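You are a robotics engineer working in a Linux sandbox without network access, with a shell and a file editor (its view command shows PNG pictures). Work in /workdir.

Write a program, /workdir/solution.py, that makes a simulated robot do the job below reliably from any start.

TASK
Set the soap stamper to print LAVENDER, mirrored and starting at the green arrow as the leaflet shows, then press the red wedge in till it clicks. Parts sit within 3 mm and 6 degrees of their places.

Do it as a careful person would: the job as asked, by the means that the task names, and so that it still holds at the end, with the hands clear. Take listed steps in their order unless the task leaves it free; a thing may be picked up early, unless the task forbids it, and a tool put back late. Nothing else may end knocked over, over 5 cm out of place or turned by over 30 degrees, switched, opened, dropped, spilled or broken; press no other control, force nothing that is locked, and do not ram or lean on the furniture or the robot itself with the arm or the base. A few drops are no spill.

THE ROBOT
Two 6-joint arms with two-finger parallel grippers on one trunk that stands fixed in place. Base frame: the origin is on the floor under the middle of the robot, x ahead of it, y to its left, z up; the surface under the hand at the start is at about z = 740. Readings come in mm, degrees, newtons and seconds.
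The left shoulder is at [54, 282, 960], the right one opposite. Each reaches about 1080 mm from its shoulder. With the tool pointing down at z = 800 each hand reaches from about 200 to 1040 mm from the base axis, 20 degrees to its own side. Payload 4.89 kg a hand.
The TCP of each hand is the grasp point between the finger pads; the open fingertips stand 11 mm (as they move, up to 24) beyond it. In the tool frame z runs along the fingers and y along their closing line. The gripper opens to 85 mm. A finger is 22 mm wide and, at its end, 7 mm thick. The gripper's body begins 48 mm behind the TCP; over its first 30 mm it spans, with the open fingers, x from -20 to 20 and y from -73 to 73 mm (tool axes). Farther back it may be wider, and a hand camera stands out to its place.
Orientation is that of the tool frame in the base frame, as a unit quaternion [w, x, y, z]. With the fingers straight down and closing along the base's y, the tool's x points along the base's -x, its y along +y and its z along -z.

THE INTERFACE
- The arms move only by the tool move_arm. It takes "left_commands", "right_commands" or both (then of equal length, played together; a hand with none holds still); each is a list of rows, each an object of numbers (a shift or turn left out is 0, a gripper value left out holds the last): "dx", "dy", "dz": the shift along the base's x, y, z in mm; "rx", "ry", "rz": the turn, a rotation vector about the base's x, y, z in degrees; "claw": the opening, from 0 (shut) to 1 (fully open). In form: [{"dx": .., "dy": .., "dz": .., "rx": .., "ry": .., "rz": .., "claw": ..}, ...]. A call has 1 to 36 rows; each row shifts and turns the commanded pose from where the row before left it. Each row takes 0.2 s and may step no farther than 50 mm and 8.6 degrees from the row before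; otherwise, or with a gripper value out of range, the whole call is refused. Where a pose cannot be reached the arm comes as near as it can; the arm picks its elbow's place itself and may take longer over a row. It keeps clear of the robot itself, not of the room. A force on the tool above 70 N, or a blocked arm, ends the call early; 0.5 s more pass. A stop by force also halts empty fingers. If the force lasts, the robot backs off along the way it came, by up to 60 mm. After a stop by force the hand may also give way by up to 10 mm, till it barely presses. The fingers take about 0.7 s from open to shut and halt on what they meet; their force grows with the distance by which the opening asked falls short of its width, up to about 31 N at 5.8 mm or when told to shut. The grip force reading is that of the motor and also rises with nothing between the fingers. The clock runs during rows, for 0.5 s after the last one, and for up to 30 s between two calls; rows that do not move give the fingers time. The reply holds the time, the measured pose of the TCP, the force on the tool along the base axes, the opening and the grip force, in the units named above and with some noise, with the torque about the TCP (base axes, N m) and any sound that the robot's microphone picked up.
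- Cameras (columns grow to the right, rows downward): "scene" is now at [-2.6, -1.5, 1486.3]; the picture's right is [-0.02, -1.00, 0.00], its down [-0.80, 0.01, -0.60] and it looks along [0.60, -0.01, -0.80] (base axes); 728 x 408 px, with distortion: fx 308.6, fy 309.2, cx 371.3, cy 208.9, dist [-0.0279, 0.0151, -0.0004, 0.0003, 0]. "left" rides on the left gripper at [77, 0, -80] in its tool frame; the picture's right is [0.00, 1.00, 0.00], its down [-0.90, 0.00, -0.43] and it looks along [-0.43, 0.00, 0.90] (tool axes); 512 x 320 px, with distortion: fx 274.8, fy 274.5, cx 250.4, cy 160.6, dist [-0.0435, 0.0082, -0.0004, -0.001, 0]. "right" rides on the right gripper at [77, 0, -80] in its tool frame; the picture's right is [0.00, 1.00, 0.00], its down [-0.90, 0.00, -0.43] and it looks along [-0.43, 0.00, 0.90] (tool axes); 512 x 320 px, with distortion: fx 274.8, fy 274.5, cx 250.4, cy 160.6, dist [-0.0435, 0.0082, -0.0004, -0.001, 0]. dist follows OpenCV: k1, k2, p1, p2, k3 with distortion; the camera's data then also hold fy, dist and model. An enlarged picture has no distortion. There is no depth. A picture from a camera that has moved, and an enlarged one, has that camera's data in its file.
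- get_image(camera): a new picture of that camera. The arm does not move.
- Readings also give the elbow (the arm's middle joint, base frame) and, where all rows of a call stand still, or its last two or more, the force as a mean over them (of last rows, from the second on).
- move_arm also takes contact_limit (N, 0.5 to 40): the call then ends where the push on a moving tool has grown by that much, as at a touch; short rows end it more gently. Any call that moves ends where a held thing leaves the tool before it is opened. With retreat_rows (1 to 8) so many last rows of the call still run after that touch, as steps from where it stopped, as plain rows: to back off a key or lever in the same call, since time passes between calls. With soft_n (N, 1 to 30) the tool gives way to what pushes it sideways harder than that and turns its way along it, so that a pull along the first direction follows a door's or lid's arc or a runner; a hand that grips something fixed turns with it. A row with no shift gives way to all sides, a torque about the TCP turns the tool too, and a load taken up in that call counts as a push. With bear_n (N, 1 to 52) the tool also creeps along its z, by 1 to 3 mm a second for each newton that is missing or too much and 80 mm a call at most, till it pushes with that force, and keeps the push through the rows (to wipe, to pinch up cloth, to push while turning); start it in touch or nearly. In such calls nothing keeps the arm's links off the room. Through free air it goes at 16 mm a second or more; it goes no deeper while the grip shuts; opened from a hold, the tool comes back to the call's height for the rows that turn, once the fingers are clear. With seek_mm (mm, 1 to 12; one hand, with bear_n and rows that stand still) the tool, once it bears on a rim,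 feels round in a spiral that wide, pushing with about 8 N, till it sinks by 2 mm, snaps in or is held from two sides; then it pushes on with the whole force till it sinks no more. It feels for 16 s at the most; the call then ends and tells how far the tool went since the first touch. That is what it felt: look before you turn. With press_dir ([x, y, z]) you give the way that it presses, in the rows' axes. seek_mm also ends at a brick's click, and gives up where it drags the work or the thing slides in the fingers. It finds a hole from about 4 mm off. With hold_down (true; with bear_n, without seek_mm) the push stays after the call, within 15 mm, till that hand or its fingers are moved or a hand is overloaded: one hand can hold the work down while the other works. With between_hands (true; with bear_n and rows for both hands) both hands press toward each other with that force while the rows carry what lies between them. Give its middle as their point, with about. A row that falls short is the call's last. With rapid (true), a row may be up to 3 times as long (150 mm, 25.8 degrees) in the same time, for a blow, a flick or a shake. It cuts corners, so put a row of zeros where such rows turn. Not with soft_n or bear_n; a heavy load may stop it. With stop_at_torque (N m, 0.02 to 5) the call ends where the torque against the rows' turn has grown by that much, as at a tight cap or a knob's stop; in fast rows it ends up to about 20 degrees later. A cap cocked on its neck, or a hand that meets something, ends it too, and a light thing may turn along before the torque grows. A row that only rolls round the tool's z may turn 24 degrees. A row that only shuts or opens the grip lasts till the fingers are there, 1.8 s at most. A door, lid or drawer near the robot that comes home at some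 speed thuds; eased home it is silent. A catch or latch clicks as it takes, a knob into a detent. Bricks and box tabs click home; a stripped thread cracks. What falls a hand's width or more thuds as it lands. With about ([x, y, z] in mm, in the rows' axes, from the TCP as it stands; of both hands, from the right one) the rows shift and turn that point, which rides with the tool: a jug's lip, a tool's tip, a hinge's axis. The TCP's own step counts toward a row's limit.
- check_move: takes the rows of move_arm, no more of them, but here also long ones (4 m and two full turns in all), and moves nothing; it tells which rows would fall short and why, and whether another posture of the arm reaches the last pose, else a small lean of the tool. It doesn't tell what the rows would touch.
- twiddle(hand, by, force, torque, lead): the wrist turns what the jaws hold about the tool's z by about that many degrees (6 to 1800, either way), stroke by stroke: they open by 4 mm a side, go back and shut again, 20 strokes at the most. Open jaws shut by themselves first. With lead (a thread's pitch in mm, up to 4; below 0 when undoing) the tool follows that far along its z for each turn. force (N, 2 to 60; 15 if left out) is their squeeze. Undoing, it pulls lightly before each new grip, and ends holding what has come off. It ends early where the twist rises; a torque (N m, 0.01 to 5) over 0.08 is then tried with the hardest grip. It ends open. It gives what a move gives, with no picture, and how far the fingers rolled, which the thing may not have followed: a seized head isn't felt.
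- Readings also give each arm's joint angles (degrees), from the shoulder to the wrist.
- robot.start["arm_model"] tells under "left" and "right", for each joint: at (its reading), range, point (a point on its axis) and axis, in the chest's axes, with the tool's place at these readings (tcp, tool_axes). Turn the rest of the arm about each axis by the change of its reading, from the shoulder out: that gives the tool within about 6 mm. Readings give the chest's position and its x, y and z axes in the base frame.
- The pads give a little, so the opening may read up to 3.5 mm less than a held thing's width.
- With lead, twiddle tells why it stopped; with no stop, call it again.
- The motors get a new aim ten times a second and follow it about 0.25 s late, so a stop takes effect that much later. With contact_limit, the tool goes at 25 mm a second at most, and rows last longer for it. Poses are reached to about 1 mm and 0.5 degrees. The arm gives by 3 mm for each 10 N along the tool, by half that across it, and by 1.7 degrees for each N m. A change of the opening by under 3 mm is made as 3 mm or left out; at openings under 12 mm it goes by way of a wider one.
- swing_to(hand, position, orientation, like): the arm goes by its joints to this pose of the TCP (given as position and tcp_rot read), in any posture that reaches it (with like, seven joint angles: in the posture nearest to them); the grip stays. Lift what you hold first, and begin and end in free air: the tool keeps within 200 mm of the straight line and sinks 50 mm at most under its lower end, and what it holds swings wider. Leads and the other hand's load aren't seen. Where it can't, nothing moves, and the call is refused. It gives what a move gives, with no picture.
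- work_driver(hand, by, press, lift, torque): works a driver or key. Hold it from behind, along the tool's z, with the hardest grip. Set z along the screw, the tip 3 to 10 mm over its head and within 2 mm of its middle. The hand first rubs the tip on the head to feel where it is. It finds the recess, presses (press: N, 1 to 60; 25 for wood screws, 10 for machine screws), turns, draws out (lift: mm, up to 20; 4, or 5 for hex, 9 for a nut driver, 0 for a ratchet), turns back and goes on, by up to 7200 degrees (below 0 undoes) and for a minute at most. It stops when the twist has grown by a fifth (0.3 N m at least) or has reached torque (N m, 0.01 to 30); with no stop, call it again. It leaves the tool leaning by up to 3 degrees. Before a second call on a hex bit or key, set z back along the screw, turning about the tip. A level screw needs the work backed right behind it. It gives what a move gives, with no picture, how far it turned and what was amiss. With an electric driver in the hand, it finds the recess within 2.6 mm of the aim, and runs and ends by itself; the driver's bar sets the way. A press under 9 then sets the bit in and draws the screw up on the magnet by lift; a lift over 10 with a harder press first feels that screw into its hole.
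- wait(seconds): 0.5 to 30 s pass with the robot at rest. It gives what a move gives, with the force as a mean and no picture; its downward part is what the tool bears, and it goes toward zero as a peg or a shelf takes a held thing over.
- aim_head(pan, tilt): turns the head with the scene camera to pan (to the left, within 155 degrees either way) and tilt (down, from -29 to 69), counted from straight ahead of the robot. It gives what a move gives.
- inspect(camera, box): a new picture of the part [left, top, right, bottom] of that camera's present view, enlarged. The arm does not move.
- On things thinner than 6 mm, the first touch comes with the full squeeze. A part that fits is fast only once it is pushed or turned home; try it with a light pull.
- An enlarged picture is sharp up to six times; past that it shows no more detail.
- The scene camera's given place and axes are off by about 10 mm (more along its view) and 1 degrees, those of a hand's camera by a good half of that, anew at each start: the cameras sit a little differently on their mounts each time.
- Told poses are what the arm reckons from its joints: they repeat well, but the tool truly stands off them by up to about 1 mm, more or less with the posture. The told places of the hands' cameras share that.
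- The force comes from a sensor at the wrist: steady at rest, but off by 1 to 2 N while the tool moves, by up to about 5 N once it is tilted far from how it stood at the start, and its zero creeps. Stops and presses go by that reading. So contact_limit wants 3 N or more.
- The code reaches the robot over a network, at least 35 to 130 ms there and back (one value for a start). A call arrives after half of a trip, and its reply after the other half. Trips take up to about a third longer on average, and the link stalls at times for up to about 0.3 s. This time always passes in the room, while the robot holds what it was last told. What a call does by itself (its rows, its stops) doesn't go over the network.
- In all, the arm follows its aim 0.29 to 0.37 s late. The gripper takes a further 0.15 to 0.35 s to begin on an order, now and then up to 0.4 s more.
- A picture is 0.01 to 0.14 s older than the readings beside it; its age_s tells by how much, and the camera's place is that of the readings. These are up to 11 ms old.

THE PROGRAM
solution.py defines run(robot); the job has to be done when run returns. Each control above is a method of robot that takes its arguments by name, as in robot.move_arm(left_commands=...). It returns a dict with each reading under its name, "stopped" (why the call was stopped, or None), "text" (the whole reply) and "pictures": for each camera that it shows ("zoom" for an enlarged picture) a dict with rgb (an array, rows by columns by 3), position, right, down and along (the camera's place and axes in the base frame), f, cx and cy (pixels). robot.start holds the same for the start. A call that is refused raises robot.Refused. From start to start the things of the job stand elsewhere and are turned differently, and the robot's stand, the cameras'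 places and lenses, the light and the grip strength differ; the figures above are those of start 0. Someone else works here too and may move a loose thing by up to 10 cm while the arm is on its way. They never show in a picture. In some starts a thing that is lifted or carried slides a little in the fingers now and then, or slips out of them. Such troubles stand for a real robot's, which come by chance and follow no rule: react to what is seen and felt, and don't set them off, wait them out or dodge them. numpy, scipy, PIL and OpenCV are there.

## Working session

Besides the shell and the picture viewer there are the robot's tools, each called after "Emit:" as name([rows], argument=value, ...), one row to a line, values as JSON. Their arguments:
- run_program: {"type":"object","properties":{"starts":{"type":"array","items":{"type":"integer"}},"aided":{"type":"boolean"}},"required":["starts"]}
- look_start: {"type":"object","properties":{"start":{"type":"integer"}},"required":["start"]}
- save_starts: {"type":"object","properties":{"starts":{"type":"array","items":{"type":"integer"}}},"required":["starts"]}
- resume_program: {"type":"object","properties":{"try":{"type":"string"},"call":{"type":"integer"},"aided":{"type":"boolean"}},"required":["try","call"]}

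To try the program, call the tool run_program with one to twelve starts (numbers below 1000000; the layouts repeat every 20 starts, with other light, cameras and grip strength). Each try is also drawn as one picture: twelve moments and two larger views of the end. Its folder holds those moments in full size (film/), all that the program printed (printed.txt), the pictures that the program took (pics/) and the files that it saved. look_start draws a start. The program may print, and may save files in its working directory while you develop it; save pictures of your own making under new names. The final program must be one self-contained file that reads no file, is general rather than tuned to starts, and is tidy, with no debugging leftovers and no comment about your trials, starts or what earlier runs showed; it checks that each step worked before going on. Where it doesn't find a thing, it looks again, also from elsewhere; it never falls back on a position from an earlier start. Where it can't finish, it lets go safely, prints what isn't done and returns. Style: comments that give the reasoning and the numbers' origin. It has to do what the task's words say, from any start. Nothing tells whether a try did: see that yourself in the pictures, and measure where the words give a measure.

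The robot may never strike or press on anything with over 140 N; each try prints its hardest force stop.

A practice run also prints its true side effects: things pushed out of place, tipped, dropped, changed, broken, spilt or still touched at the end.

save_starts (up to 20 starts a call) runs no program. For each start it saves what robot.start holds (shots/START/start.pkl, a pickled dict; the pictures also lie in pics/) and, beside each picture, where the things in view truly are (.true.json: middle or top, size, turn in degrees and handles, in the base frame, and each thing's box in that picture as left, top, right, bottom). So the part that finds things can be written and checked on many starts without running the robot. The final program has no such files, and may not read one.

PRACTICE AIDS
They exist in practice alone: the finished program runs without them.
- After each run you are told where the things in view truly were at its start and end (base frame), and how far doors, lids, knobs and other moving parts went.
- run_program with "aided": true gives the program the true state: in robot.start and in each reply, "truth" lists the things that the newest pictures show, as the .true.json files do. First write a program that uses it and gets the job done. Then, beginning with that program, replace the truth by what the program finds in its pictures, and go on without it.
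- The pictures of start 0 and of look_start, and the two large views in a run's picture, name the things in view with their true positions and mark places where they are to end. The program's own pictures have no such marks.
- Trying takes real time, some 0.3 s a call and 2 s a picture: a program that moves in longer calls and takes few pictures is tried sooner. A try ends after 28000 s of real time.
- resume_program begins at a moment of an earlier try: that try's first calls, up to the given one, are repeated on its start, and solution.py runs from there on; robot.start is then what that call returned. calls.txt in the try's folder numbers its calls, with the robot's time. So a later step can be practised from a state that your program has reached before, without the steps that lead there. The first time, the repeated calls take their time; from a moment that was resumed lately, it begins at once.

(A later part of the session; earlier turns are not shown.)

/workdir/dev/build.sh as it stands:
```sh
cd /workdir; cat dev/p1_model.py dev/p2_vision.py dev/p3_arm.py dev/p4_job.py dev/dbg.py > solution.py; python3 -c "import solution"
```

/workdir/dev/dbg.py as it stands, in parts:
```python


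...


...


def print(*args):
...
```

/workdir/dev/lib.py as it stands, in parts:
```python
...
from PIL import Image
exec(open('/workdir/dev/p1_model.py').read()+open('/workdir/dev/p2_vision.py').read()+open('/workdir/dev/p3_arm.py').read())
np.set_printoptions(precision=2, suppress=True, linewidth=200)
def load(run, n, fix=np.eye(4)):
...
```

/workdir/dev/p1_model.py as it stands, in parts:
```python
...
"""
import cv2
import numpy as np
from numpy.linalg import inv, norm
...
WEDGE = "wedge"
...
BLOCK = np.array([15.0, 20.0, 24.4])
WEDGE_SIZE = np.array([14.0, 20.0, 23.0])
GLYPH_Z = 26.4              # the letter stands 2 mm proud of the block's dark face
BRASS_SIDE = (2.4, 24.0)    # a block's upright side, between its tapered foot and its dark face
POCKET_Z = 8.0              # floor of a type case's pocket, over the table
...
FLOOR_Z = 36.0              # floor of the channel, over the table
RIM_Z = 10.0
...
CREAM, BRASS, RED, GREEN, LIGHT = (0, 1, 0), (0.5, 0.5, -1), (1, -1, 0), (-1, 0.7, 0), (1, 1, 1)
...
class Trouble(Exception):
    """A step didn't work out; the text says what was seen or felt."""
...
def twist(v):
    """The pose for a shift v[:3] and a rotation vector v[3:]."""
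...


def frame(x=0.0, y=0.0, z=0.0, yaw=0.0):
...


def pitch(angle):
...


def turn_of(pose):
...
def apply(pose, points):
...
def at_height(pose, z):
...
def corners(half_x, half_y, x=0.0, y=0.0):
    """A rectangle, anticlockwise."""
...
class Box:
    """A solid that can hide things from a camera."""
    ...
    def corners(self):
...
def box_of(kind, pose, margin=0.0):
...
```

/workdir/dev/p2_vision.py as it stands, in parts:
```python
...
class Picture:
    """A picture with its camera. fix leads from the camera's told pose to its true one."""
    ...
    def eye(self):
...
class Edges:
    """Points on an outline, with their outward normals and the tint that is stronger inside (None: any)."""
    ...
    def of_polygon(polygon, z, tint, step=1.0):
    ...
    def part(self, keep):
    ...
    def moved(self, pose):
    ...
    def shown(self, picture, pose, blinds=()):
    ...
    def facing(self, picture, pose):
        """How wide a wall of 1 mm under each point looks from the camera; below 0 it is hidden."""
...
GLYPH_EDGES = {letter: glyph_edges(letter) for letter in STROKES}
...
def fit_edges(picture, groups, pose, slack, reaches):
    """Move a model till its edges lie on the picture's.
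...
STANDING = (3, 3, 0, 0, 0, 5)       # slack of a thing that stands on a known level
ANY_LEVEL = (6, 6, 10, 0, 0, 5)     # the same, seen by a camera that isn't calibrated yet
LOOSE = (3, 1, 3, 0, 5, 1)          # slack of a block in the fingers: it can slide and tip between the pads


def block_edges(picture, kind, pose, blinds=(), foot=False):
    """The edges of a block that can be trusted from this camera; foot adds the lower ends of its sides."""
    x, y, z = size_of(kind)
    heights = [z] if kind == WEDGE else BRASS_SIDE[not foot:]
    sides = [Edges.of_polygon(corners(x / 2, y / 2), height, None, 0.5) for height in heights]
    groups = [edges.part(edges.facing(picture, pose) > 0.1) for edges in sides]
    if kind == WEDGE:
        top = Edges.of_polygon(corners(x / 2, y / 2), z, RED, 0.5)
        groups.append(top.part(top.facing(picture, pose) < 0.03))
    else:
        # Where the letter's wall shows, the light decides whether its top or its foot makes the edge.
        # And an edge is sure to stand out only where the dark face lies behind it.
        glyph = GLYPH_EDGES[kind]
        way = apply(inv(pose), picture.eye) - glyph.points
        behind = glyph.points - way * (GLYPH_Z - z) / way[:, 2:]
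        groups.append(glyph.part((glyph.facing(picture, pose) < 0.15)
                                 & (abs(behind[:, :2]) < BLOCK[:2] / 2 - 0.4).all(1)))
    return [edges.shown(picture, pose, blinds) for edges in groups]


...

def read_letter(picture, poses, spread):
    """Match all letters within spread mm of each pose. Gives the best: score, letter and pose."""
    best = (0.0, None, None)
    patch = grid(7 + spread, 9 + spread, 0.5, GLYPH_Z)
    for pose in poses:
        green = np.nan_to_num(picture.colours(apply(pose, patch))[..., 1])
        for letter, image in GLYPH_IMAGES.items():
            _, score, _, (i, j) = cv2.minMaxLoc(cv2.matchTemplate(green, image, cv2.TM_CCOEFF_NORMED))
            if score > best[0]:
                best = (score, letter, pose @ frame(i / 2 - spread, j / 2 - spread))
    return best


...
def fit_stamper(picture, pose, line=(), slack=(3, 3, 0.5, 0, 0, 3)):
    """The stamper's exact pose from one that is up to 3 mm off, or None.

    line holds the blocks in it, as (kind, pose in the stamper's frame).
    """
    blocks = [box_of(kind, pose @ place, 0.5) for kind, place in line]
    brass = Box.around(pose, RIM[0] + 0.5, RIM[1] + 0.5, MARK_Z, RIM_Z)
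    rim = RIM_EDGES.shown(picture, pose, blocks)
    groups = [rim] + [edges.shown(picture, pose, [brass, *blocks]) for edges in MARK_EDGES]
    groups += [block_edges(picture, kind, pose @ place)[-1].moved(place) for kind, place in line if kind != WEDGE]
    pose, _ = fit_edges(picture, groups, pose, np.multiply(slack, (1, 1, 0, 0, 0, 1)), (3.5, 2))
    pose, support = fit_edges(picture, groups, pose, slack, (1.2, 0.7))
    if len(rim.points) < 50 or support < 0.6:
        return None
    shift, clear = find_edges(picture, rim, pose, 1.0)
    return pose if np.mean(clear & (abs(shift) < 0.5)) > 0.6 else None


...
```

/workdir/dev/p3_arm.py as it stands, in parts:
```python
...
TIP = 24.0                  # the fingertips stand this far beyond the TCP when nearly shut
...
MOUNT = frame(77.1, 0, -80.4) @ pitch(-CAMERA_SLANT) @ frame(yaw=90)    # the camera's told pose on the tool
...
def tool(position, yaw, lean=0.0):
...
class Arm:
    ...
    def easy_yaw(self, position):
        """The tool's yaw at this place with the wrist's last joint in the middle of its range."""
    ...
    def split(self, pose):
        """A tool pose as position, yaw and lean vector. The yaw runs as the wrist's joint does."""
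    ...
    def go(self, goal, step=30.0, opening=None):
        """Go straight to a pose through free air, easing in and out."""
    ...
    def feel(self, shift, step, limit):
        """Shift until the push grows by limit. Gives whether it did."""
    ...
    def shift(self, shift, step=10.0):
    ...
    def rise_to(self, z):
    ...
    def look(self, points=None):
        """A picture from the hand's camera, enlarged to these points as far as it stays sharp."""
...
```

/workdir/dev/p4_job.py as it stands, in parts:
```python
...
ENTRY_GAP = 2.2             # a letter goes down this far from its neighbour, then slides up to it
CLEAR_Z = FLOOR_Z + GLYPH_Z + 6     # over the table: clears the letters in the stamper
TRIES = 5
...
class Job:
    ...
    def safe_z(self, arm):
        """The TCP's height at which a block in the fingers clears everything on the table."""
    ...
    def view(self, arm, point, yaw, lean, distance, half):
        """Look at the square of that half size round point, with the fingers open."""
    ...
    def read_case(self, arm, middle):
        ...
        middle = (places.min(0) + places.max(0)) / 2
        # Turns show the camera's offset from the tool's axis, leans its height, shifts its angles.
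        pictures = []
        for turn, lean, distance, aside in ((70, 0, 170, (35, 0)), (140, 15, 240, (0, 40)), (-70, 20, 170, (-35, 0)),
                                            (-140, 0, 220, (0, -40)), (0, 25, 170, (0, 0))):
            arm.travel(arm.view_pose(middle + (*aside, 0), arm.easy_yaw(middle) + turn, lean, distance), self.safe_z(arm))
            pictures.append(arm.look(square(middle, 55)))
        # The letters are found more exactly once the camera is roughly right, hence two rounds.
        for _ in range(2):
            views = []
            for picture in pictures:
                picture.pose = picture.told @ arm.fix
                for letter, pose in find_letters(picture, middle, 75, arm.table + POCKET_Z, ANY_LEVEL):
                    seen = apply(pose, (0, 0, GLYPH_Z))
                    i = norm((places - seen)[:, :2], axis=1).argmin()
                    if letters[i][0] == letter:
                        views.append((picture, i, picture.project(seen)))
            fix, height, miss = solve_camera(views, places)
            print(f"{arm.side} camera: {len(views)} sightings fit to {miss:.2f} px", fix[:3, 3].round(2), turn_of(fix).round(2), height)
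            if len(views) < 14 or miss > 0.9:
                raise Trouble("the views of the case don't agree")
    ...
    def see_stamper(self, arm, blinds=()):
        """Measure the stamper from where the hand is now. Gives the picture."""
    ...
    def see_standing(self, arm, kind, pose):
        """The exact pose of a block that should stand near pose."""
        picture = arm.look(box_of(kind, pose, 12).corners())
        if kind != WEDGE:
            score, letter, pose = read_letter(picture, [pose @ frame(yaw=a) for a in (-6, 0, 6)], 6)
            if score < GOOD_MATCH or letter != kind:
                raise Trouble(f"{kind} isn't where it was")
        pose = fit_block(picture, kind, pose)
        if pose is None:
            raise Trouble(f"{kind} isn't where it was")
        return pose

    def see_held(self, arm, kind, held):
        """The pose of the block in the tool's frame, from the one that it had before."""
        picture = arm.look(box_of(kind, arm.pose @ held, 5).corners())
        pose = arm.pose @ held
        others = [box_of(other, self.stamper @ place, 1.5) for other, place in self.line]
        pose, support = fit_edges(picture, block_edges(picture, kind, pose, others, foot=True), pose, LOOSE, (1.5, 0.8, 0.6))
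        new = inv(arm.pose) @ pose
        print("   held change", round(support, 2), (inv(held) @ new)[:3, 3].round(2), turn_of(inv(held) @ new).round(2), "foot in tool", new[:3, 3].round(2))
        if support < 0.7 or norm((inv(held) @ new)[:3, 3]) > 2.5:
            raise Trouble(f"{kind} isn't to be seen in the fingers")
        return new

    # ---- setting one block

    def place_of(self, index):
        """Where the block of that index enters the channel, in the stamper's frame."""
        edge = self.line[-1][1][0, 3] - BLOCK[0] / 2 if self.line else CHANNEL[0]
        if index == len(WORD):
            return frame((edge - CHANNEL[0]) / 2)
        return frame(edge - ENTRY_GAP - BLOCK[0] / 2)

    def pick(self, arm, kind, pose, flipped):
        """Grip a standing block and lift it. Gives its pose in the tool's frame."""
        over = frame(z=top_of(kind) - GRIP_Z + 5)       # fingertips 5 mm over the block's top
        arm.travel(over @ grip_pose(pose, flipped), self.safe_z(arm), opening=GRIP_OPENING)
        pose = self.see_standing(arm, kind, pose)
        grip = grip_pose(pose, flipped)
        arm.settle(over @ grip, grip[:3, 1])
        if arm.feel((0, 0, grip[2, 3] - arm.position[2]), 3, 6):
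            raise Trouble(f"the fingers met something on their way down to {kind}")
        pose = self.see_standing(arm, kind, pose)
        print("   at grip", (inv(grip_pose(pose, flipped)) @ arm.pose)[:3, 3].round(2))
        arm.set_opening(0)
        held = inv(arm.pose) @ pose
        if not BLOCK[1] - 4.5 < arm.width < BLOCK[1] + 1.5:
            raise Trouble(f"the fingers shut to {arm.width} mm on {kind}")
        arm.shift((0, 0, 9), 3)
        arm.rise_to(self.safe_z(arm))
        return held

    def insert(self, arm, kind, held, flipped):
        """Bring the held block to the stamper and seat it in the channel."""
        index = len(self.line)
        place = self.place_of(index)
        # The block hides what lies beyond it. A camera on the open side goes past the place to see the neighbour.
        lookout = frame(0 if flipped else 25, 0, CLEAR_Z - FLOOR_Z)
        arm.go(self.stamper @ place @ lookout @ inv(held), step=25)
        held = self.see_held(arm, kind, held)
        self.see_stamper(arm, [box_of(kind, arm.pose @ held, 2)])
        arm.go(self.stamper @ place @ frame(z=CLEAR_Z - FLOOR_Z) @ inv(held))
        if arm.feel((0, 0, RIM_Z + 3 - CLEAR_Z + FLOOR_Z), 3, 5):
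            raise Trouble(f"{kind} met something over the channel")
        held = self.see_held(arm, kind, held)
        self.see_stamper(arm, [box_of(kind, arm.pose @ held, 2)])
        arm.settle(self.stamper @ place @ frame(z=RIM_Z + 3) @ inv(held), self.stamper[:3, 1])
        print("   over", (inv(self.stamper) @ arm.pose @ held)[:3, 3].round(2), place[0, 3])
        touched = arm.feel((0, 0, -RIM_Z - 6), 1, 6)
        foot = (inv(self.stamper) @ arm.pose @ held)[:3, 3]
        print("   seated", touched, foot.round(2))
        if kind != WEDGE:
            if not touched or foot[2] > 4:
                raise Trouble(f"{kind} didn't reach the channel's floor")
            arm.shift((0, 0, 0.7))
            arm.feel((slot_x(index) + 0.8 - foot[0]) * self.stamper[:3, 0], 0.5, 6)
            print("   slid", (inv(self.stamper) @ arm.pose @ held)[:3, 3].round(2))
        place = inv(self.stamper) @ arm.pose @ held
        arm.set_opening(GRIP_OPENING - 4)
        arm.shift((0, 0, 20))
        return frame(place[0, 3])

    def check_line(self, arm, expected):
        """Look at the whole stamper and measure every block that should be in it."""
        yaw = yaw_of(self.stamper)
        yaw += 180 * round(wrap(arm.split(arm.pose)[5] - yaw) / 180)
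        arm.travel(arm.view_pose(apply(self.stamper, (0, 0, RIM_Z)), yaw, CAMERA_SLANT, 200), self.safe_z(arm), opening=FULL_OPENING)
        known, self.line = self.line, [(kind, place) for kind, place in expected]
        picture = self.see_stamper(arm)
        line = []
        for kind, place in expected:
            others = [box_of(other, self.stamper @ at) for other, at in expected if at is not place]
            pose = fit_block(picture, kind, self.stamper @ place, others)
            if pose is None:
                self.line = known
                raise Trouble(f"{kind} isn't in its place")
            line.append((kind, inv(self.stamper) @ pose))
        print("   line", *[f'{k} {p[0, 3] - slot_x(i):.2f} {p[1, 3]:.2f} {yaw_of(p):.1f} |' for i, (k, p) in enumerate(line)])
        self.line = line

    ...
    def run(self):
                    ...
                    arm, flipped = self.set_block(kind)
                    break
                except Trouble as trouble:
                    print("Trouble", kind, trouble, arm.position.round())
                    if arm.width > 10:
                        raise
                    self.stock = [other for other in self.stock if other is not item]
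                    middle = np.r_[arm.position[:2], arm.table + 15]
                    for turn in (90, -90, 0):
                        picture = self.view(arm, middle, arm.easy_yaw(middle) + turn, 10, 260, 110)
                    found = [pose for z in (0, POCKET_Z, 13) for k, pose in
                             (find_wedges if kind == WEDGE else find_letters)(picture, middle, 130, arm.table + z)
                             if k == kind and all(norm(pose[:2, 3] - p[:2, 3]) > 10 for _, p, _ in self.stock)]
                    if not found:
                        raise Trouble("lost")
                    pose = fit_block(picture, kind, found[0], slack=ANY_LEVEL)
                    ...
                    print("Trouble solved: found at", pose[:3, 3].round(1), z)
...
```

View /tmp/s.png

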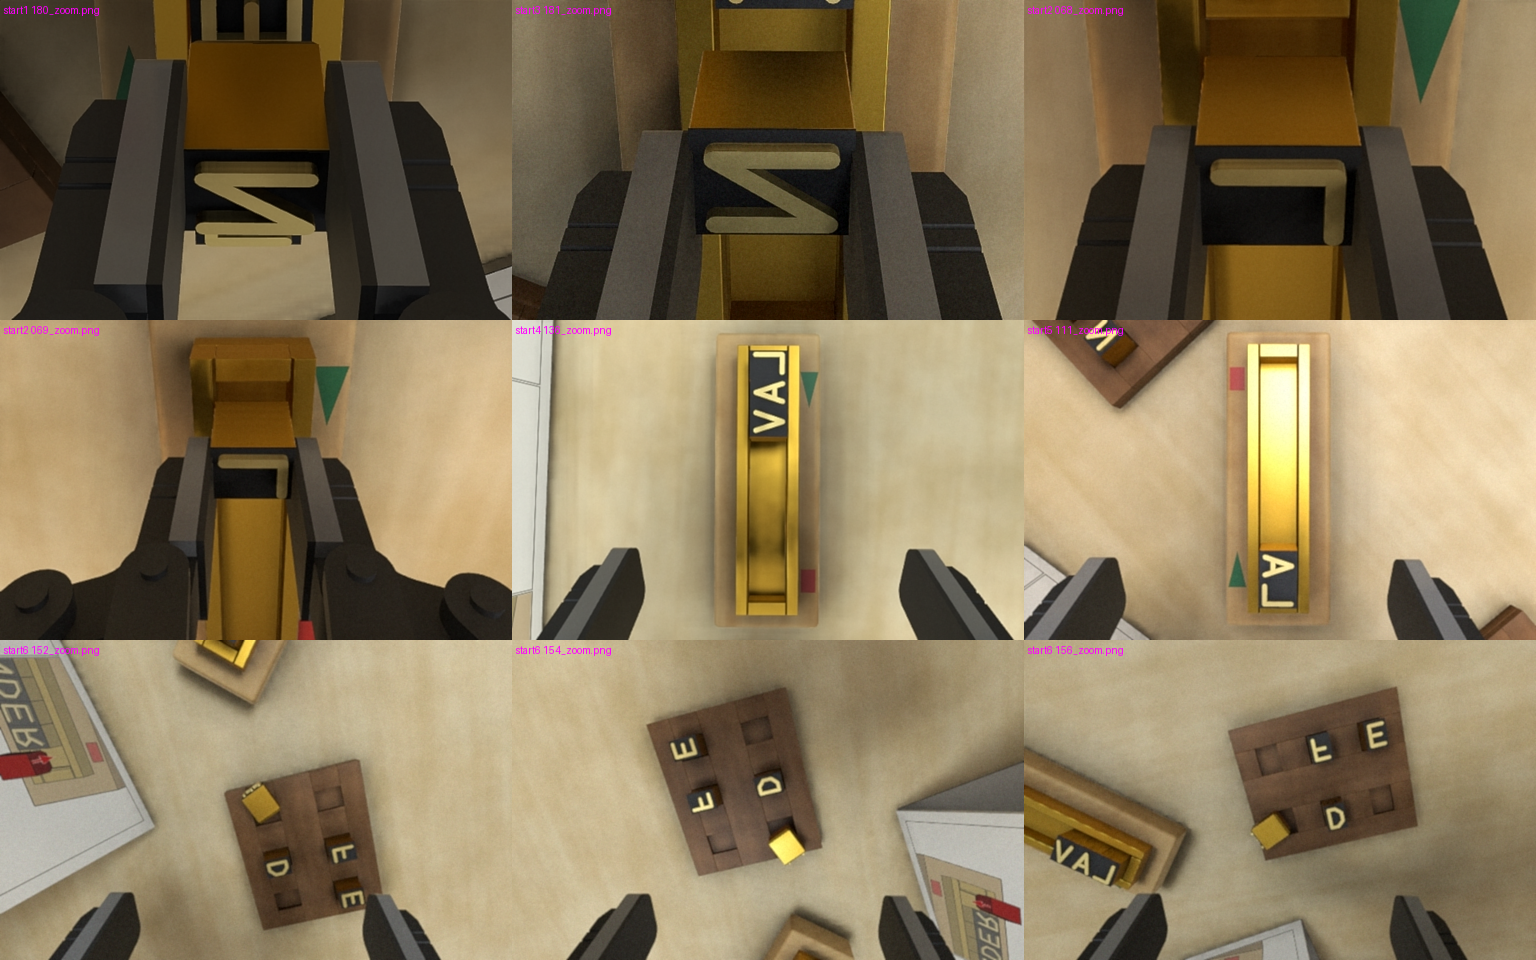

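```bash
cd /workdir && python3 - <<'EOF'
s=open('dev/p2_vision.py').read()
old=s[s.index('def block_edges'):s.index('def read_letter')]
new='''def top_edges(picture, kind, pose):
    """The edges on a block's top that can be trusted from this camera."""
    if kind == WEDGE:
        top = Edges.of_polygon(corners(*WEDGE_SIZE[:2] / 2), WEDGE_SIZE[2], RED, 0.5)
        crease = top.facing(picture, pose) > 0.03       # where a red side shows, only the brightness changes
        return [top.part(~crease), Edges(top.points[crease], top.normals[crease], None)]
    # Where the letter's wall shows, the light decides whether its top or its foot makes the edge.
    # And an edge is sure to stand out only where the dark face lies behind it.
    glyph = GLYPH_EDGES[kind]
    way = apply(inv(pose), picture.eye) - glyph.points
    behind = glyph.points - way * (GLYPH_Z - BLOCK[2]) / way[:, 2:]
    return [glyph.part((glyph.facing(picture, pose) < 0.15) & (abs(behind[:, :2]) < BLOCK[:2] / 2 - 0.4).all(1))]


def side_edges(picture, kind, pose, heights):
    """The level edges at these heights on a letter's sides that face the camera."""
    sides = [Edges.of_polygon(corners(*BLOCK[:2] / 2), z, None, 0.5) for z in heights if kind != WEDGE]
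    return [edges.part(edges.facing(picture, pose) > 0.2).shown(picture, pose) for edges in sides]


def fit_block(picture, kind, pose, slack=STANDING, alone=False):
    """The exact pose of a standing letter or wedge from one that is a few mm off, or None."""
    groups = top_edges(picture, kind, pose) + side_edges(picture, kind, pose, BRASS_SIDE[1:] if alone else ())
    reaches = (5, 3, 1.5, 0.8, 0.6) if kind == WEDGE else (2, 1.5, 0.8, 0.6)
    pose, support = fit_edges(picture, groups, pose, slack, reaches)
    return pose if support > 0.7 else None


def fit_held(picture, kind, pose):
    """The pose of a block between the pads that was last at pose, or None. It may have slid and tipped."""
    best = (0.0, None)
    pad = frame(z=BLOCK[2] - 5)
    for tip, along, down in itertools.product((0, -10, 10, -20, 20), (0, -3, 3), (0, 3, 6, 9, -3)):
        start = pose @ frame(along, 0, -down) @ pad @ pitch(tip) @ inv(pad)
        groups = top_edges(picture, kind, start) + side_edges(picture, kind, start, BRASS_SIDE)
        fitted, support = fit_edges(picture, groups, start, LOOSE, (1.5, 0.8, 0.6))
        if support > best[0]:
            best = (support, fitted)
        if support > 0.92:
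            break
    print("      fit_held", best[0], tip, along, down)
    return best[1] if best[0] > 0.75 else None


'''
s=s.replace(old,new)
s=s.replace("block_edges(picture, kind, pose @ place)[-1].moved(place)","top_edges(picture, kind, pose @ place)[0].moved(place).shown(picture, pose)")
s=s.replace("LOOSE = (3, 1, 3, 0, 5, 1)  ","LOOSE = (3, 0.5, 3, 0, 5, 1)")
open('dev/p2_vision.py','w').write(s)
s=open('dev/p1_model.py').read()
s=s.replace("import cv2\n","import itertools\n\nimport cv2\n")
open('dev/p1_model.py','w').write(s)
EOF
cat >> dev/lib.py <<'EOF'
import re, time
def pics(run,k):
    """all hand pictures of a run with their calibrated poses"""
    d=f'/workdir/runs/{run:03d}_start{k}'
    log=open(d+'/log.txt').read()
    fix={}
    for m in re.finditer(r'(left|right) camera.*px \[(.*?)\] \[(.*?)\] ([\d.]+)',log):
        fix[m[1][0]]=(twist([*map(float,m[2].split()),*map(float,m[3].split())]),float(m[4])-34.4)
    moves=re.findall(r'\] ([lr]) \d+ .*?-> .*? w([\d.]+)',log)
    calls=[l.split()[-1] for l in open(d+'/calls.txt') if l.strip() and l.split()[0].isdigit()]
    files=sorted(p for p in glob.glob(d+'/pics/*.json') if not p.split('/')[-1].startswith('000'))
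    out={}; i=j=0
    for c in calls:
        if c=='move_arm': side,w=moves[i]; i+=1
        elif c in('inspect','get_image'):
            f=files[j]; j+=1
            dd=json.load(open(f)); dd['rgb']=np.array(Image.open(f[:-5]+'.png').convert('RGB'))
            fx,tb=fix.get(side,(np.eye(4),740))
            p=Picture(dd,fx); p.tool=p.told@inv(MOUNT); p.side=side; p.width=float(w); p.table=tb
            g=p.width/2
            p.blinds=[Box(p.tool, (-13, g - 1, -60), (13, g + 14, TIP + 2)),Box(p.tool, (-13, -g - 14, -60), (13, -g + 1, TIP + 2)),Box(p.tool, (-22, g, -60), (22, 75, -8)), Box(p.tool, (-22, -75, -60), (22, -g, -8))]
            out[int(f.split('/')[-1][:3])]=p
    return out
EOF
cat > dev/t9.py <<'EOF'
exec(open('/workdir/dev/lib.py').read())
for k,fl in((1,0),(3,1)):
    P=pics(13,k); p=P[max(P)]
    held=inv(tool((-6.5,0,37),180*fl))
    t=time.time(); q=fit_held(p,'N',p.tool@held); print(time.time()-t,(inv(p.tool)@q)[:3,3],turn_of(inv(p.tool@held)@q))
EOF
python3 dev/t9.py
```

```text
      fit_held 0.9830508474576272 0 0 3
0.04790091514587402 [-4.24  0.17 38.22] [ 0.    2.88 -0.29]
      fit_held 0.9752066115702479 0 0 3
0.03265070915222168 [ 5.4   0.34 39.8 ] [-0.    2.16 -0.02]
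```

```bash
cd /workdir && python3 - <<'EOF'
s=open('dev/p4_job.py').read()
old=s[s.index('    def see_held'):s.index('    # ---- setting one block')]
new='''    def see_held(self, arm, kind, held):
        """The pose of the block in the tool's frame, from the one that it had before."""
        picture = arm.look(box_of(kind, arm.pose @ held, 8).corners())
        picture.blinds = [box_of(other, self.stamper @ place, 1.5) for other, place in self.line]
        pose = fit_held(picture, kind, arm.pose @ held)
        if pose is None:
            raise Trouble(f"{kind} isn't to be seen in the fingers")
        new = inv(arm.pose) @ pose
        print("   held", new[:3, 3].round(1).tolist(), "tip", round(np.degrees(np.arcsin(new[0, 2])), 1), "change", norm((inv(held) @ new)[:3, 3]).round(1))
        return new

'''
s=s.replace(old,new)
s=s.replace("pose = fit_block(picture, kind, pose)\n        if pose is None:\n            raise Trouble(f\"{kind} isn't where","pose = fit_block(picture, kind, pose, alone=True)\n        if pose is None:\n            raise Trouble(f\"{kind} isn't where")
s=s.replace('''        arm.shift((0, 0, 9), 3)
        arm.rise_to(self.safe_z(arm))
        return held
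''','''        arm.shift((0, 0, 9), 3)
        arm.go(at_height(arm.pose, self.safe_z(arm)), step=10)
        return self.see_held(arm, kind, held)
''')
s=s.replace('''        arm.go(self.stamper @ place @ frame(z=CLEAR_Z - FLOOR_Z) @ inv(held))
        if arm.feel((0, 0, RIM_Z + 3 - CLEAR_Z + FLOOR_Z), 3, 5):
            raise Trouble(f"{kind} met something over the channel")
        held = self.see_held(arm, kind, held)
        self.see_stamper(arm, [box_of(kind, arm.pose @ held, 2)])
''','''        arm.go(self.stamper @ place @ frame(z=CLEAR_Z - FLOOR_Z) @ inv(held))
        if arm.feel((0, 0, RIM_Z + 3 - CLEAR_Z + FLOOR_Z), 3, 5):
            raise Trouble(f"{kind} met something over the channel")
        held = self.see_held(arm, kind, held)
''')
s=s.replace('''            others = [box_of(other, self.stamper @ at) for other, at in expected if at is not place]
            pose = fit_block(picture, kind, self.stamper @ place, others)
''','''            pose = fit_block(picture, kind, self.stamper @ place)
''')
s=s.replace("GLYPH_Z + 6 ","GLYPH_Z + 10")
s=s.replace("        for _ in range(2):\n            views = []","        for slack in (ANY_LEVEL, STANDING):\n            views = []").replace("75, arm.table + POCKET_Z, ANY_LEVEL):","75, arm.table + POCKET_Z, slack):")
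s=s.replace("for turn in (90, -90, 0):\n                        picture = self.view(arm, middle, arm.easy_yaw(middle) + turn, 10, 260, 110)","for turn in (120, -120, 0):\n                        picture = self.view(arm, middle, arm.easy_yaw(middle) + turn, 0, 220, 80)")
open('dev/p4_job.py','w').write(s)
EOF
sh dev/build.sh
```

```text
(no output)
```

Emit:
run_program(starts=[2,3,4,5,7,8,9,10])

```text
start 2: the program ran to its end; ended at 432 s after 242 calls; force stops 0; side effects: type r1 is still touched; picture: runs/014_start2/film.png
truly, at the start (base frame, mm): stamper block middle [561.0, 3.0, 763.0], turned 95.0 degrees; letter l block middle [536.0, 155.0, 761.0], turned -90.0 degrees; letter a block middle [588.0, 235.0, 761.0], turned -90.0 degrees; letter v block middle [548.0, -166.0, 761.0], turned -88.0 degrees; letter e block middle [536.0, 235.0, 761.0], turned -90.0 degrees; letter n block middle [600.0, -164.0, 761.0], turned -88.0 degrees; letter d block middle [588.0, 195.0, 761.0], turned -90.0 degrees; letter e block middle [588.0, 155.0, 761.0], turned -90.0 degrees; letter r block middle [604.0, -244.0, 761.0], turned -88.0 degrees; red wedge middle [552.0, -246.0, 759.0], turned -88.0 degrees; letter y block middle [550.0, -206.0, 761.0], turned -88.0 degrees; letter p block middle [602.0, -204.0, 761.0], turned -88.0 degrees; right type case middle [576.0, -205.0, 746.0], turned -88.0 degrees; letter f block middle [536.0, 195.0, 761.0], turned -90.0 degrees; left type case middle [562.0, 195.0, 746.0], turned -90.0 degrees; stamp leaflet middle [812.0, 39.0, 873.0], turned -85.0 degrees
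truly, at the end (base frame, mm): stamper block middle [561.0, 3.0, 763.0], turned 95.0 degrees; letter l block middle [557.0, 63.0, 789.0], turned 95.0 degrees; letter a block middle [558.0, 48.0, 789.0], turned 95.0 degrees; letter v block middle [559.0, 33.0, 789.0], turned 95.0 degrees; letter e block middle [560.0, 18.0, 789.0], turned 95.0 degrees; letter n block middle [562.0, 4.0, 789.0], turned 95.0 degrees; letter d block middle [563.0, -11.0, 789.0], turned 95.0 degrees; letter e block middle [564.0, -26.0, 789.0], turned 94.0 degrees; letter r block middle [566.0, -44.0, 789.0], turned 94.0 degrees; red wedge middle [552.0, -246.0, 759.0], turned -88.0 degrees; letter y block middle [550.0, -206.0, 761.0], turned -88.0 degrees; letter p block middle [602.0, -204.0, 761.0], turned -88.0 degrees; right type case middle [576.0, -205.0, 746.0], turned -88.0 degrees; stamp leaflet middle [812.0, 39.0, 873.0], turned -85.0 degrees; letter f block middle [536.0, 195.0, 761.0], turned -90.0 degrees; left type case middle [562.0, 195.0, 746.0], turned -90.0 degrees
Trouble R R didn't reach the channel's floor [566. -52. 815.]
Not done: R didn't reach the channel's floor

start 3: the program ran to its end; ended at 272 s after 139 calls; force stops 0; side effects: type e1 is still touched; picture: runs/014_start3/film.png
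truly, at the start (base frame, mm): stamper block middle [570.0, -30.0, 763.0], turned 122.0 degrees; letter l block middle [533.0, 148.0, 761.0], turned -83.0 degrees; letter a block middle [574.0, 234.0, 761.0], turned -83.0 degrees; letter v block middle [529.0, -171.0, 761.0], turned -85.0 degrees; letter e block middle [523.0, 227.0, 761.0], turned -83.0 degrees; letter n block middle [580.0, -166.0, 761.0], turned -85.0 degrees; letter d block middle [579.0, 194.0, 761.0], turned -83.0 degrees; letter e block middle [584.0, 154.0, 761.0], turned -83.0 degrees; letter r block middle [587.0, -246.0, 761.0], turned -85.0 degrees; red wedge middle [536.0, -250.0, 759.0], turned -85.0 degrees; stamp leaflet middle [790.0, -65.0, 873.0], turned -95.0 degrees; letter p block middle [584.0, -206.0, 761.0], turned -85.0 degrees; letter y block middle [532.0, -211.0, 761.0], turned -85.0 degrees; right type case middle [558.0, -208.0, 746.0], turned -85.0 degrees; letter f block middle [528.0, 188.0, 761.0], turned -83.0 degrees; left type case middle [553.0, 191.0, 746.0], turned -83.0 degrees
truly, at the end (base frame, mm): stamper block middle [570.0, -30.0, 763.0], turned 122.0 degrees; letter l block middle [538.0, 21.0, 789.0], turned 122.0 degrees; letter a block middle [546.0, 9.0, 789.0], turned 122.0 degrees; letter v block middle [554.0, -4.0, 789.0], turned 122.0 degrees; letter e block middle [523.0, 227.0, 761.0], turned -83.0 degrees; letter n block middle [580.0, -166.0, 761.0], turned -85.0 degrees; letter d block middle [579.0, 194.0, 761.0], turned -83.0 degrees; letter e block middle [563.0, -19.0, 789.0], turned 122.0 degrees; letter r block middle [587.0, -246.0, 761.0], turned -85.0 degrees; red wedge middle [536.0, -250.0, 759.0], turned -85.0 degrees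; letter p block middle [584.0, -206.0, 761.0], turned -85.0 degrees; right type case middle [558.0, -208.0, 746.0], turned -85.0 degrees; letter y block middle [532.0, -211.0, 761.0], turned -85.0 degrees; stamp leaflet middle [790.0, -65.0, 873.0], turned -95.0 degrees; letter f block middle [528.0, 188.0, 761.0], turned -83.0 degrees; left type case middle [553.0, 191.0, 746.0], turned -83.0 degrees
Trouble E E didn't reach the channel's floor [567. -25. 814.]
Not done: E didn't reach the channel's floor

start 4: the program ran to its end; ended at 169 s after 85 calls; force stops 0; side effects: type a1 is still touched; picture: runs/014_start4/film.png
truly, at the start (base frame, mm): stamper block middle [595.0, -106.0, 763.0], turned -85.0 degrees; letter l block middle [588.0, 51.0, 761.0], turned -77.0 degrees; letter a block middle [621.0, 141.0, 761.0], turned -77.0 degrees; letter v block middle [599.0, -256.0, 761.0], turned -92.0 degrees; letter e block middle [570.0, 129.0, 761.0], turned -77.0 degrees; letter n block middle [651.0, -258.0, 761.0], turned -92.0 degrees; letter d block middle [630.0, 102.0, 761.0], turned -77.0 degrees; letter e block middle [639.0, 63.0, 761.0], turned -77.0 degrees; letter r block middle [648.0, -338.0, 761.0], turned -92.0 degrees; red wedge middle [596.0, -336.0, 759.0], turned -92.0 degrees; letter f block middle [579.0, 90.0, 761.0], turned -77.0 degrees; left type case middle [604.0, 96.0, 746.0], turned -77.0 degrees; letter y block middle [597.0, -296.0, 761.0], turned -92.0 degrees; letter p block middle [649.0, -298.0, 761.0], turned -92.0 degrees; right type case middle [623.0, -297.0, 746.0], turned -92.0 degrees; stamp leaflet middle [838.0, -81.0, 873.0], turned -87.0 degrees
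truly, at the end (base frame, mm): stamper block middle [595.0, -106.0, 763.0], turned -85.0 degrees; letter l block middle [600.0, -166.0, 789.0], turned -85.0 degrees; letter a block middle [599.0, -149.0, 789.0], turned -86.0 degrees; letter v block middle [599.0, -256.0, 761.0], turned -92.0 degrees; letter e block middle [570.0, 129.0, 761.0], turned -77.0 degrees; letter n block middle [651.0, -258.0, 761.0], turned -92.0 degrees; letter d block middle [630.0, 102.0, 761.0], turned -77.0 degrees; letter e block middle [639.0, 63.0, 761.0], turned -77.0 degrees; letter r block middle [648.0, -338.0, 761.0], turned -92.0 degrees; red wedge middle [596.0, -336.0, 759.0], turned -92.0 degrees; letter y block middle [597.0, -296.0, 761.0], turned -92.0 degrees; right type case middle [623.0, -297.0, 746.0], turned -92.0 degrees; letter p block middle [649.0, -298.0, 761.0], turned -92.0 degrees; stamp leaflet middle [838.0, -81.0, 873.0], turned -87.0 degrees; letter f block middle [579.0, 90.0, 761.0], turned -77.0 degrees; left type case middle [604.0, 96.0, 746.0], turned -77.0 degrees
Trouble A A didn't reach the channel's floor [ 599. -141.  815.]
Not done: A didn't reach the channel's floor

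start 5: the program ran to its end; ended at 484 s after 293 calls; force stops 0; side effects: none; picture: runs/014_start5/film.png
truly, at the start (base frame, mm): stamper block middle [657.0, 15.0, 763.0], turned 48.0 degrees; letter l block middle [625.0, 211.0, 761.0], turned -92.0 degrees; letter a block middle [680.0, 289.0, 761.0], turned -92.0 degrees; letter v block middle [626.0, -120.0, 761.0], turned -89.0 degrees; letter e block middle [628.0, 291.0, 761.0], turned -92.0 degrees; letter n block middle [678.0, -119.0, 761.0], turned -89.0 degrees; letter d block middle [679.0, 249.0, 761.0], turned -92.0 degrees; letter e block middle [677.0, 209.0, 761.0], turned -92.0 degrees; letter r block middle [680.0, -199.0, 761.0], turned -89.0 degrees; red wedge middle [628.0, -200.0, 759.0], turned -89.0 degrees; letter y block middle [627.0, -160.0, 761.0], turned -89.0 degrees; letter p block middle [679.0, -159.0, 761.0], turned -89.0 degrees; right type case middle [653.0, -159.0, 746.0], turned -89.0 degrees; letter f block middle [627.0, 251.0, 761.0], turned -92.0 degrees; left type case middle [653.0, 250.0, 746.0], turned -92.0 degrees
truly, at the end (base frame, mm): stamper block middle [658.0, 16.0, 763.0], turned 48.0 degrees; letter l block middle [698.0, 61.0, 789.0], turned 48.0 degrees; letter a block middle [688.0, 49.0, 789.0], turned 48.0 degrees; letter v block middle [678.0, 39.0, 789.0], turned 48.0 degrees; letter e block middle [638.0, -7.0, 789.0], turned 48.0 degrees; letter n block middle [658.0, 16.0, 789.0], turned 48.0 degrees; letter d block middle [648.0, 5.0, 789.0], turned 48.0 degrees; letter e block middle [668.0, 27.0, 789.0], turned 48.0 degrees; letter r block middle [628.0, -18.0, 789.0], turned 48.0 degrees; red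 wedge middle [617.0, -29.0, 788.0], turned 48.0 degrees; letter f block middle [627.0, 251.0, 761.0], turned -92.0 degrees; letter y block middle [627.0, -160.0, 761.0], turned -89.0 degrees; letter p block middle [679.0, -159.0, 761.0], turned -89.0 degrees; left type case middle [653.0, 250.0, 746.0], turned -92.0 degrees; right type case middle [653.0, -159.0, 746.0], turned -89.0 degrees

start 7: the program ran to its end; ended at 394 s after 240 calls; force stops 0; side effects: type r1 is still touched; picture: runs/014_start7/film.png
truly, at the start (base frame, mm): stamper block middle [565.0, -36.0, 763.0], turned -164.0 degrees; letter l block middle [529.0, 103.0, 761.0], turned -95.0 degrees; letter a block middle [588.0, 178.0, 761.0], turned -95.0 degrees; letter v block middle [536.0, -215.0, 761.0], turned -90.0 degrees; letter e block middle [537.0, 183.0, 761.0], turned -95.0 degrees; letter n block middle [588.0, -215.0, 761.0], turned -90.0 degrees; letter d block middle [585.0, 138.0, 761.0], turned -95.0 degrees; letter e block middle [581.0, 99.0, 761.0], turned -95.0 degrees; letter r block middle [588.0, -295.0, 761.0], turned -90.0 degrees; red wedge middle [536.0, -295.0, 759.0], turned -90.0 degrees; letter p block middle [588.0, -255.0, 761.0], turned -90.0 degrees; letter y block middle [536.0, -255.0, 761.0], turned -90.0 degrees; right type case middle [562.0, -255.0, 746.0], turned -90.0 degrees; stamp leaflet middle [782.0, -62.0, 873.0], turned -88.0 degrees; letter f block middle [533.0, 143.0, 761.0], turned -95.0 degrees; left type case middle [559.0, 141.0, 746.0], turned -95.0 degrees
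truly, at the end (base frame, mm): stamper block middle [565.0, -36.0, 763.0], turned -164.0 degrees; letter l block middle [507.0, -53.0, 789.0], turned -164.0 degrees; letter a block middle [521.0, -48.0, 789.0], turned -164.0 degrees; letter v block middle [535.0, -44.0, 789.0], turned -164.0 degrees; letter e block middle [593.0, -28.0, 789.0], turned -163.0 degrees; letter n block middle [564.0, -36.0, 789.0], turned -164.0 degrees; letter d block middle [579.0, -32.0, 789.0], turned -164.0 degrees; letter e block middle [550.0, -40.0, 789.0], turned -164.0 degrees; letter r block middle [609.0, -23.0, 789.0], turned -164.0 degrees; red wedge middle [536.0, -295.0, 759.0], turned -90.0 degrees; stamp leaflet middle [782.0, -62.0, 873.0], turned -88.0 degrees; left type case middle [559.0, 141.0, 746.0], turned -95.0 degrees; letter f block middle [533.0, 143.0, 761.0], turned -95.0 degrees; letter p block middle [588.0, -255.0, 761.0], turned -90.0 degrees; right type case middle [562.0, -255.0, 746.0], turned -90.0 degrees; letter y block middle [536.0, -255.0, 761.0], turned -90.0 degrees
Trouble R R didn't reach the channel's floor [615. -19. 812.]
Not done: R didn't reach the channel's floor

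start 8: the program ran to its end; ended at 191 s after 99 calls; force stops 0; side effects: none; picture: runs/014_start8/film.png
truly, at the start (base frame, mm): stamper block middle [578.0, -28.0, 763.0], turned 155.0 degrees; letter l block middle [534.0, 153.0, 761.0], turned -93.0 degrees; letter a block middle [590.0, 230.0, 761.0], turned -93.0 degrees; letter v block middle [542.0, -162.0, 761.0], turned -86.0 degrees; letter e block middle [538.0, 233.0, 761.0], turned -93.0 degrees; letter n block middle [594.0, -158.0, 761.0], turned -86.0 degrees; letter d block middle [588.0, 190.0, 761.0], turned -93.0 degrees; letter e block middle [586.0, 150.0, 761.0], turned -93.0 degrees; letter r block middle [600.0, -238.0, 761.0], turned -86.0 degrees; red wedge middle [548.0, -242.0, 759.0], turned -86.0 degrees; letter y block middle [545.0, -202.0, 761.0], turned -86.0 degrees; letter p block middle [597.0, -198.0, 761.0], turned -86.0 degrees; right type case middle [571.0, -200.0, 746.0], turned -86.0 degrees; letter f block middle [536.0, 193.0, 761.0], turned -93.0 degrees; left type case middle [562.0, 191.0, 746.0], turned -93.0 degrees; stamp leaflet middle [811.0, 73.0, 873.0], turned -88.0 degrees
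truly, at the end (base frame, mm): stamper block middle [578.0, -28.0, 763.0], turned 155.0 degrees; letter l block middle [523.0, -3.0, 789.0], turned 155.0 degrees; letter a block middle [537.0, -9.0, 789.0], turned 155.0 degrees; letter v block middle [542.0, -162.0, 761.0], turned -86.0 degrees; letter e block middle [538.0, 232.0, 761.0], turned -93.0 degrees; letter n block middle [594.0, -158.0, 761.0], turned -86.0 degrees; letter d block middle [588.0, 190.0, 761.0], turned -93.0 degrees; letter e block middle [586.0, 150.0, 761.0], turned -93.0 degrees; letter r block middle [600.0, -238.0, 761.0], turned -86.0 degrees; red wedge middle [548.0, -242.0, 759.0], turned -86.0 degrees; letter y block middle [545.0, -202.0, 761.0], turned -86.0 degrees; right type case middle [571.0, -200.0, 746.0], turned -86.0 degrees; letter p block middle [597.0, -198.0, 761.0], turned -86.0 degrees; letter f block middle [536.0, 193.0, 761.0], turned -93.0 degrees; left type case middle [562.0, 191.0, 746.0], turned -93.0 degrees; stamp leaflet middle [811.0, 73.0, 873.0], turned -88.0 degrees
Trouble V V isn't where it was [ 540. -156.  785.]
Not done: V isn't where it was

start 9: the program ran to its end; ended at 411 s after 264 calls; force stops 0; side effects: type wedge is still touched; picture: runs/014_start9/film.png
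truly, at the start (base frame, mm): stamper block middle [615.0, -101.0, 763.0], turned -6.0 degrees; letter l block middle [573.0, 53.0, 761.0], turned -88.0 degrees; letter a block middle [623.0, 135.0, 761.0], turned -88.0 degrees; letter v block middle [584.0, -266.0, 761.0], turned -80.0 degrees; letter e block middle [571.0, 133.0, 761.0], turned -88.0 degrees; letter n block middle [635.0, -257.0, 761.0], turned -80.0 degrees; letter d block middle [624.0, 95.0, 761.0], turned -88.0 degrees; letter e block middle [625.0, 55.0, 761.0], turned -88.0 degrees; letter r block middle [649.0, -336.0, 761.0], turned -80.0 degrees; red wedge middle [598.0, -345.0, 759.0], turned -80.0 degrees; letter f block middle [572.0, 93.0, 761.0], turned -88.0 degrees; left type case middle [598.0, 94.0, 746.0], turned -88.0 degrees; letter y block middle [591.0, -306.0, 761.0], turned -80.0 degrees; letter p block middle [642.0, -297.0, 761.0], turned -80.0 degrees; right type case middle [616.0, -301.0, 746.0], turned -80.0 degrees; stamp leaflet middle [839.0, -8.0, 873.0], turned -89.0 degrees
truly, at the end (base frame, mm): stamper block middle [615.0, -101.0, 763.0], turned -6.0 degrees; letter l block middle [675.0, -108.0, 789.0], turned -6.0 degrees; letter a block middle [660.0, -106.0, 789.0], turned -6.0 degrees; letter v block middle [645.0, -105.0, 789.0], turned -6.0 degrees; letter e block middle [585.0, -99.0, 789.0], turned -6.0 degrees; letter n block middle [615.0, -101.0, 789.0], turned -6.0 degrees; letter d block middle [600.0, -100.0, 789.0], turned -6.0 degrees; letter e block middle [630.0, -103.0, 789.0], turned -6.0 degrees; letter r block middle [570.0, -96.0, 789.0], turned -6.0 degrees; red wedge middle [560.0, -97.0, 813.0], turned -6.0 degrees;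 letter f block middle [572.0, 93.0, 761.0], turned -88.0 degrees; left type case middle [598.0, 94.0, 746.0], turned -88.0 degrees; letter y block middle [591.0, -306.0, 761.0], turned -80.0 degrees; letter p block middle [642.0, -297.0, 761.0], turned -80.0 degrees; right type case middle [616.0, -301.0, 746.0], turned -80.0 degrees; stamp leaflet middle [839.0, -8.0, 873.0], turned -89.0 degrees
Trouble wedge wedge met something over the channel [551. -97. 838.]
Not done: wedge met something over the channel

start 10: the program ran to its end; ended at 134 s after 57 calls; force stops 0; side effects: type l1 is still touched; picture: runs/014_start10/film.png
truly, at the start (base frame, mm): stamper block middle [553.0, -1.0, 763.0], turned 179.0 degrees; letter l block middle [539.0, 162.0, 761.0], turned -91.0 degrees; letter a block middle [593.0, 241.0, 761.0], turned -91.0 degrees; letter v block middle [536.0, -165.0, 761.0], turned -90.0 degrees; letter e block middle [541.0, 242.0, 761.0], turned -91.0 degrees; letter n block middle [588.0, -165.0, 761.0], turned -90.0 degrees; letter d block middle [592.0, 201.0, 761.0], turned -91.0 degrees; letter e block middle [591.0, 161.0, 761.0], turned -91.0 degrees; letter r block middle [588.0, -245.0, 761.0], turned -90.0 degrees; red wedge middle [536.0, -245.0, 759.0], turned -90.0 degrees; letter y block middle [536.0, -205.0, 761.0], turned -90.0 degrees; letter p block middle [588.0, -205.0, 761.0], turned -90.0 degrees; right type case middle [562.0, -205.0, 746.0], turned -90.0 degrees; stamp leaflet middle [807.0, 15.0, 873.0], turned -83.0 degrees; letter f block middle [540.0, 202.0, 761.0], turned -91.0 degrees; left type case middle [566.0, 201.0, 746.0], turned -91.0 degrees
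truly, at the end (base frame, mm): stamper block middle [553.0, -1.0, 763.0], turned 179.0 degrees; letter l block middle [504.0, 0.0, 824.0], turned 179.0 degrees; letter a block middle [593.0, 241.0, 761.0], turned -91.0 degrees; letter v block middle [536.0, -165.0, 761.0], turned -90.0 degrees; letter e block middle [541.0, 242.0, 761.0], turned -91.0 degrees; letter n block middle [588.0, -165.0, 761.0], turned -90.0 degrees; letter d block middle [592.0, 201.0, 761.0], turned -91.0 degrees; letter e block middle [591.0, 161.0, 761.0], turned -91.0 degrees; letter r block middle [588.0, -245.0, 761.0], turned -90.0 degrees; red wedge middle [536.0, -245.0, 759.0], turned -90.0 degrees; letter f block middle [540.0, 202.0, 761.0], turned -91.0 degrees; letter y block middle [536.0, -205.0, 761.0], turned -90.0 degrees; left type case middle [566.0, 201.0, 746.0], turned -91.0 degrees; right type case middle [562.0, -205.0, 746.0], turned -90.0 degrees; letter p block middle [588.0, -205.0, 761.0], turned -90.0 degrees; stamp leaflet middle [807.0, 15.0, 873.0], turned -83.0 degrees
Trouble L the stamper isn't where it was [510.  -1. 849.]
Not done: the stamper isn't where it was
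```

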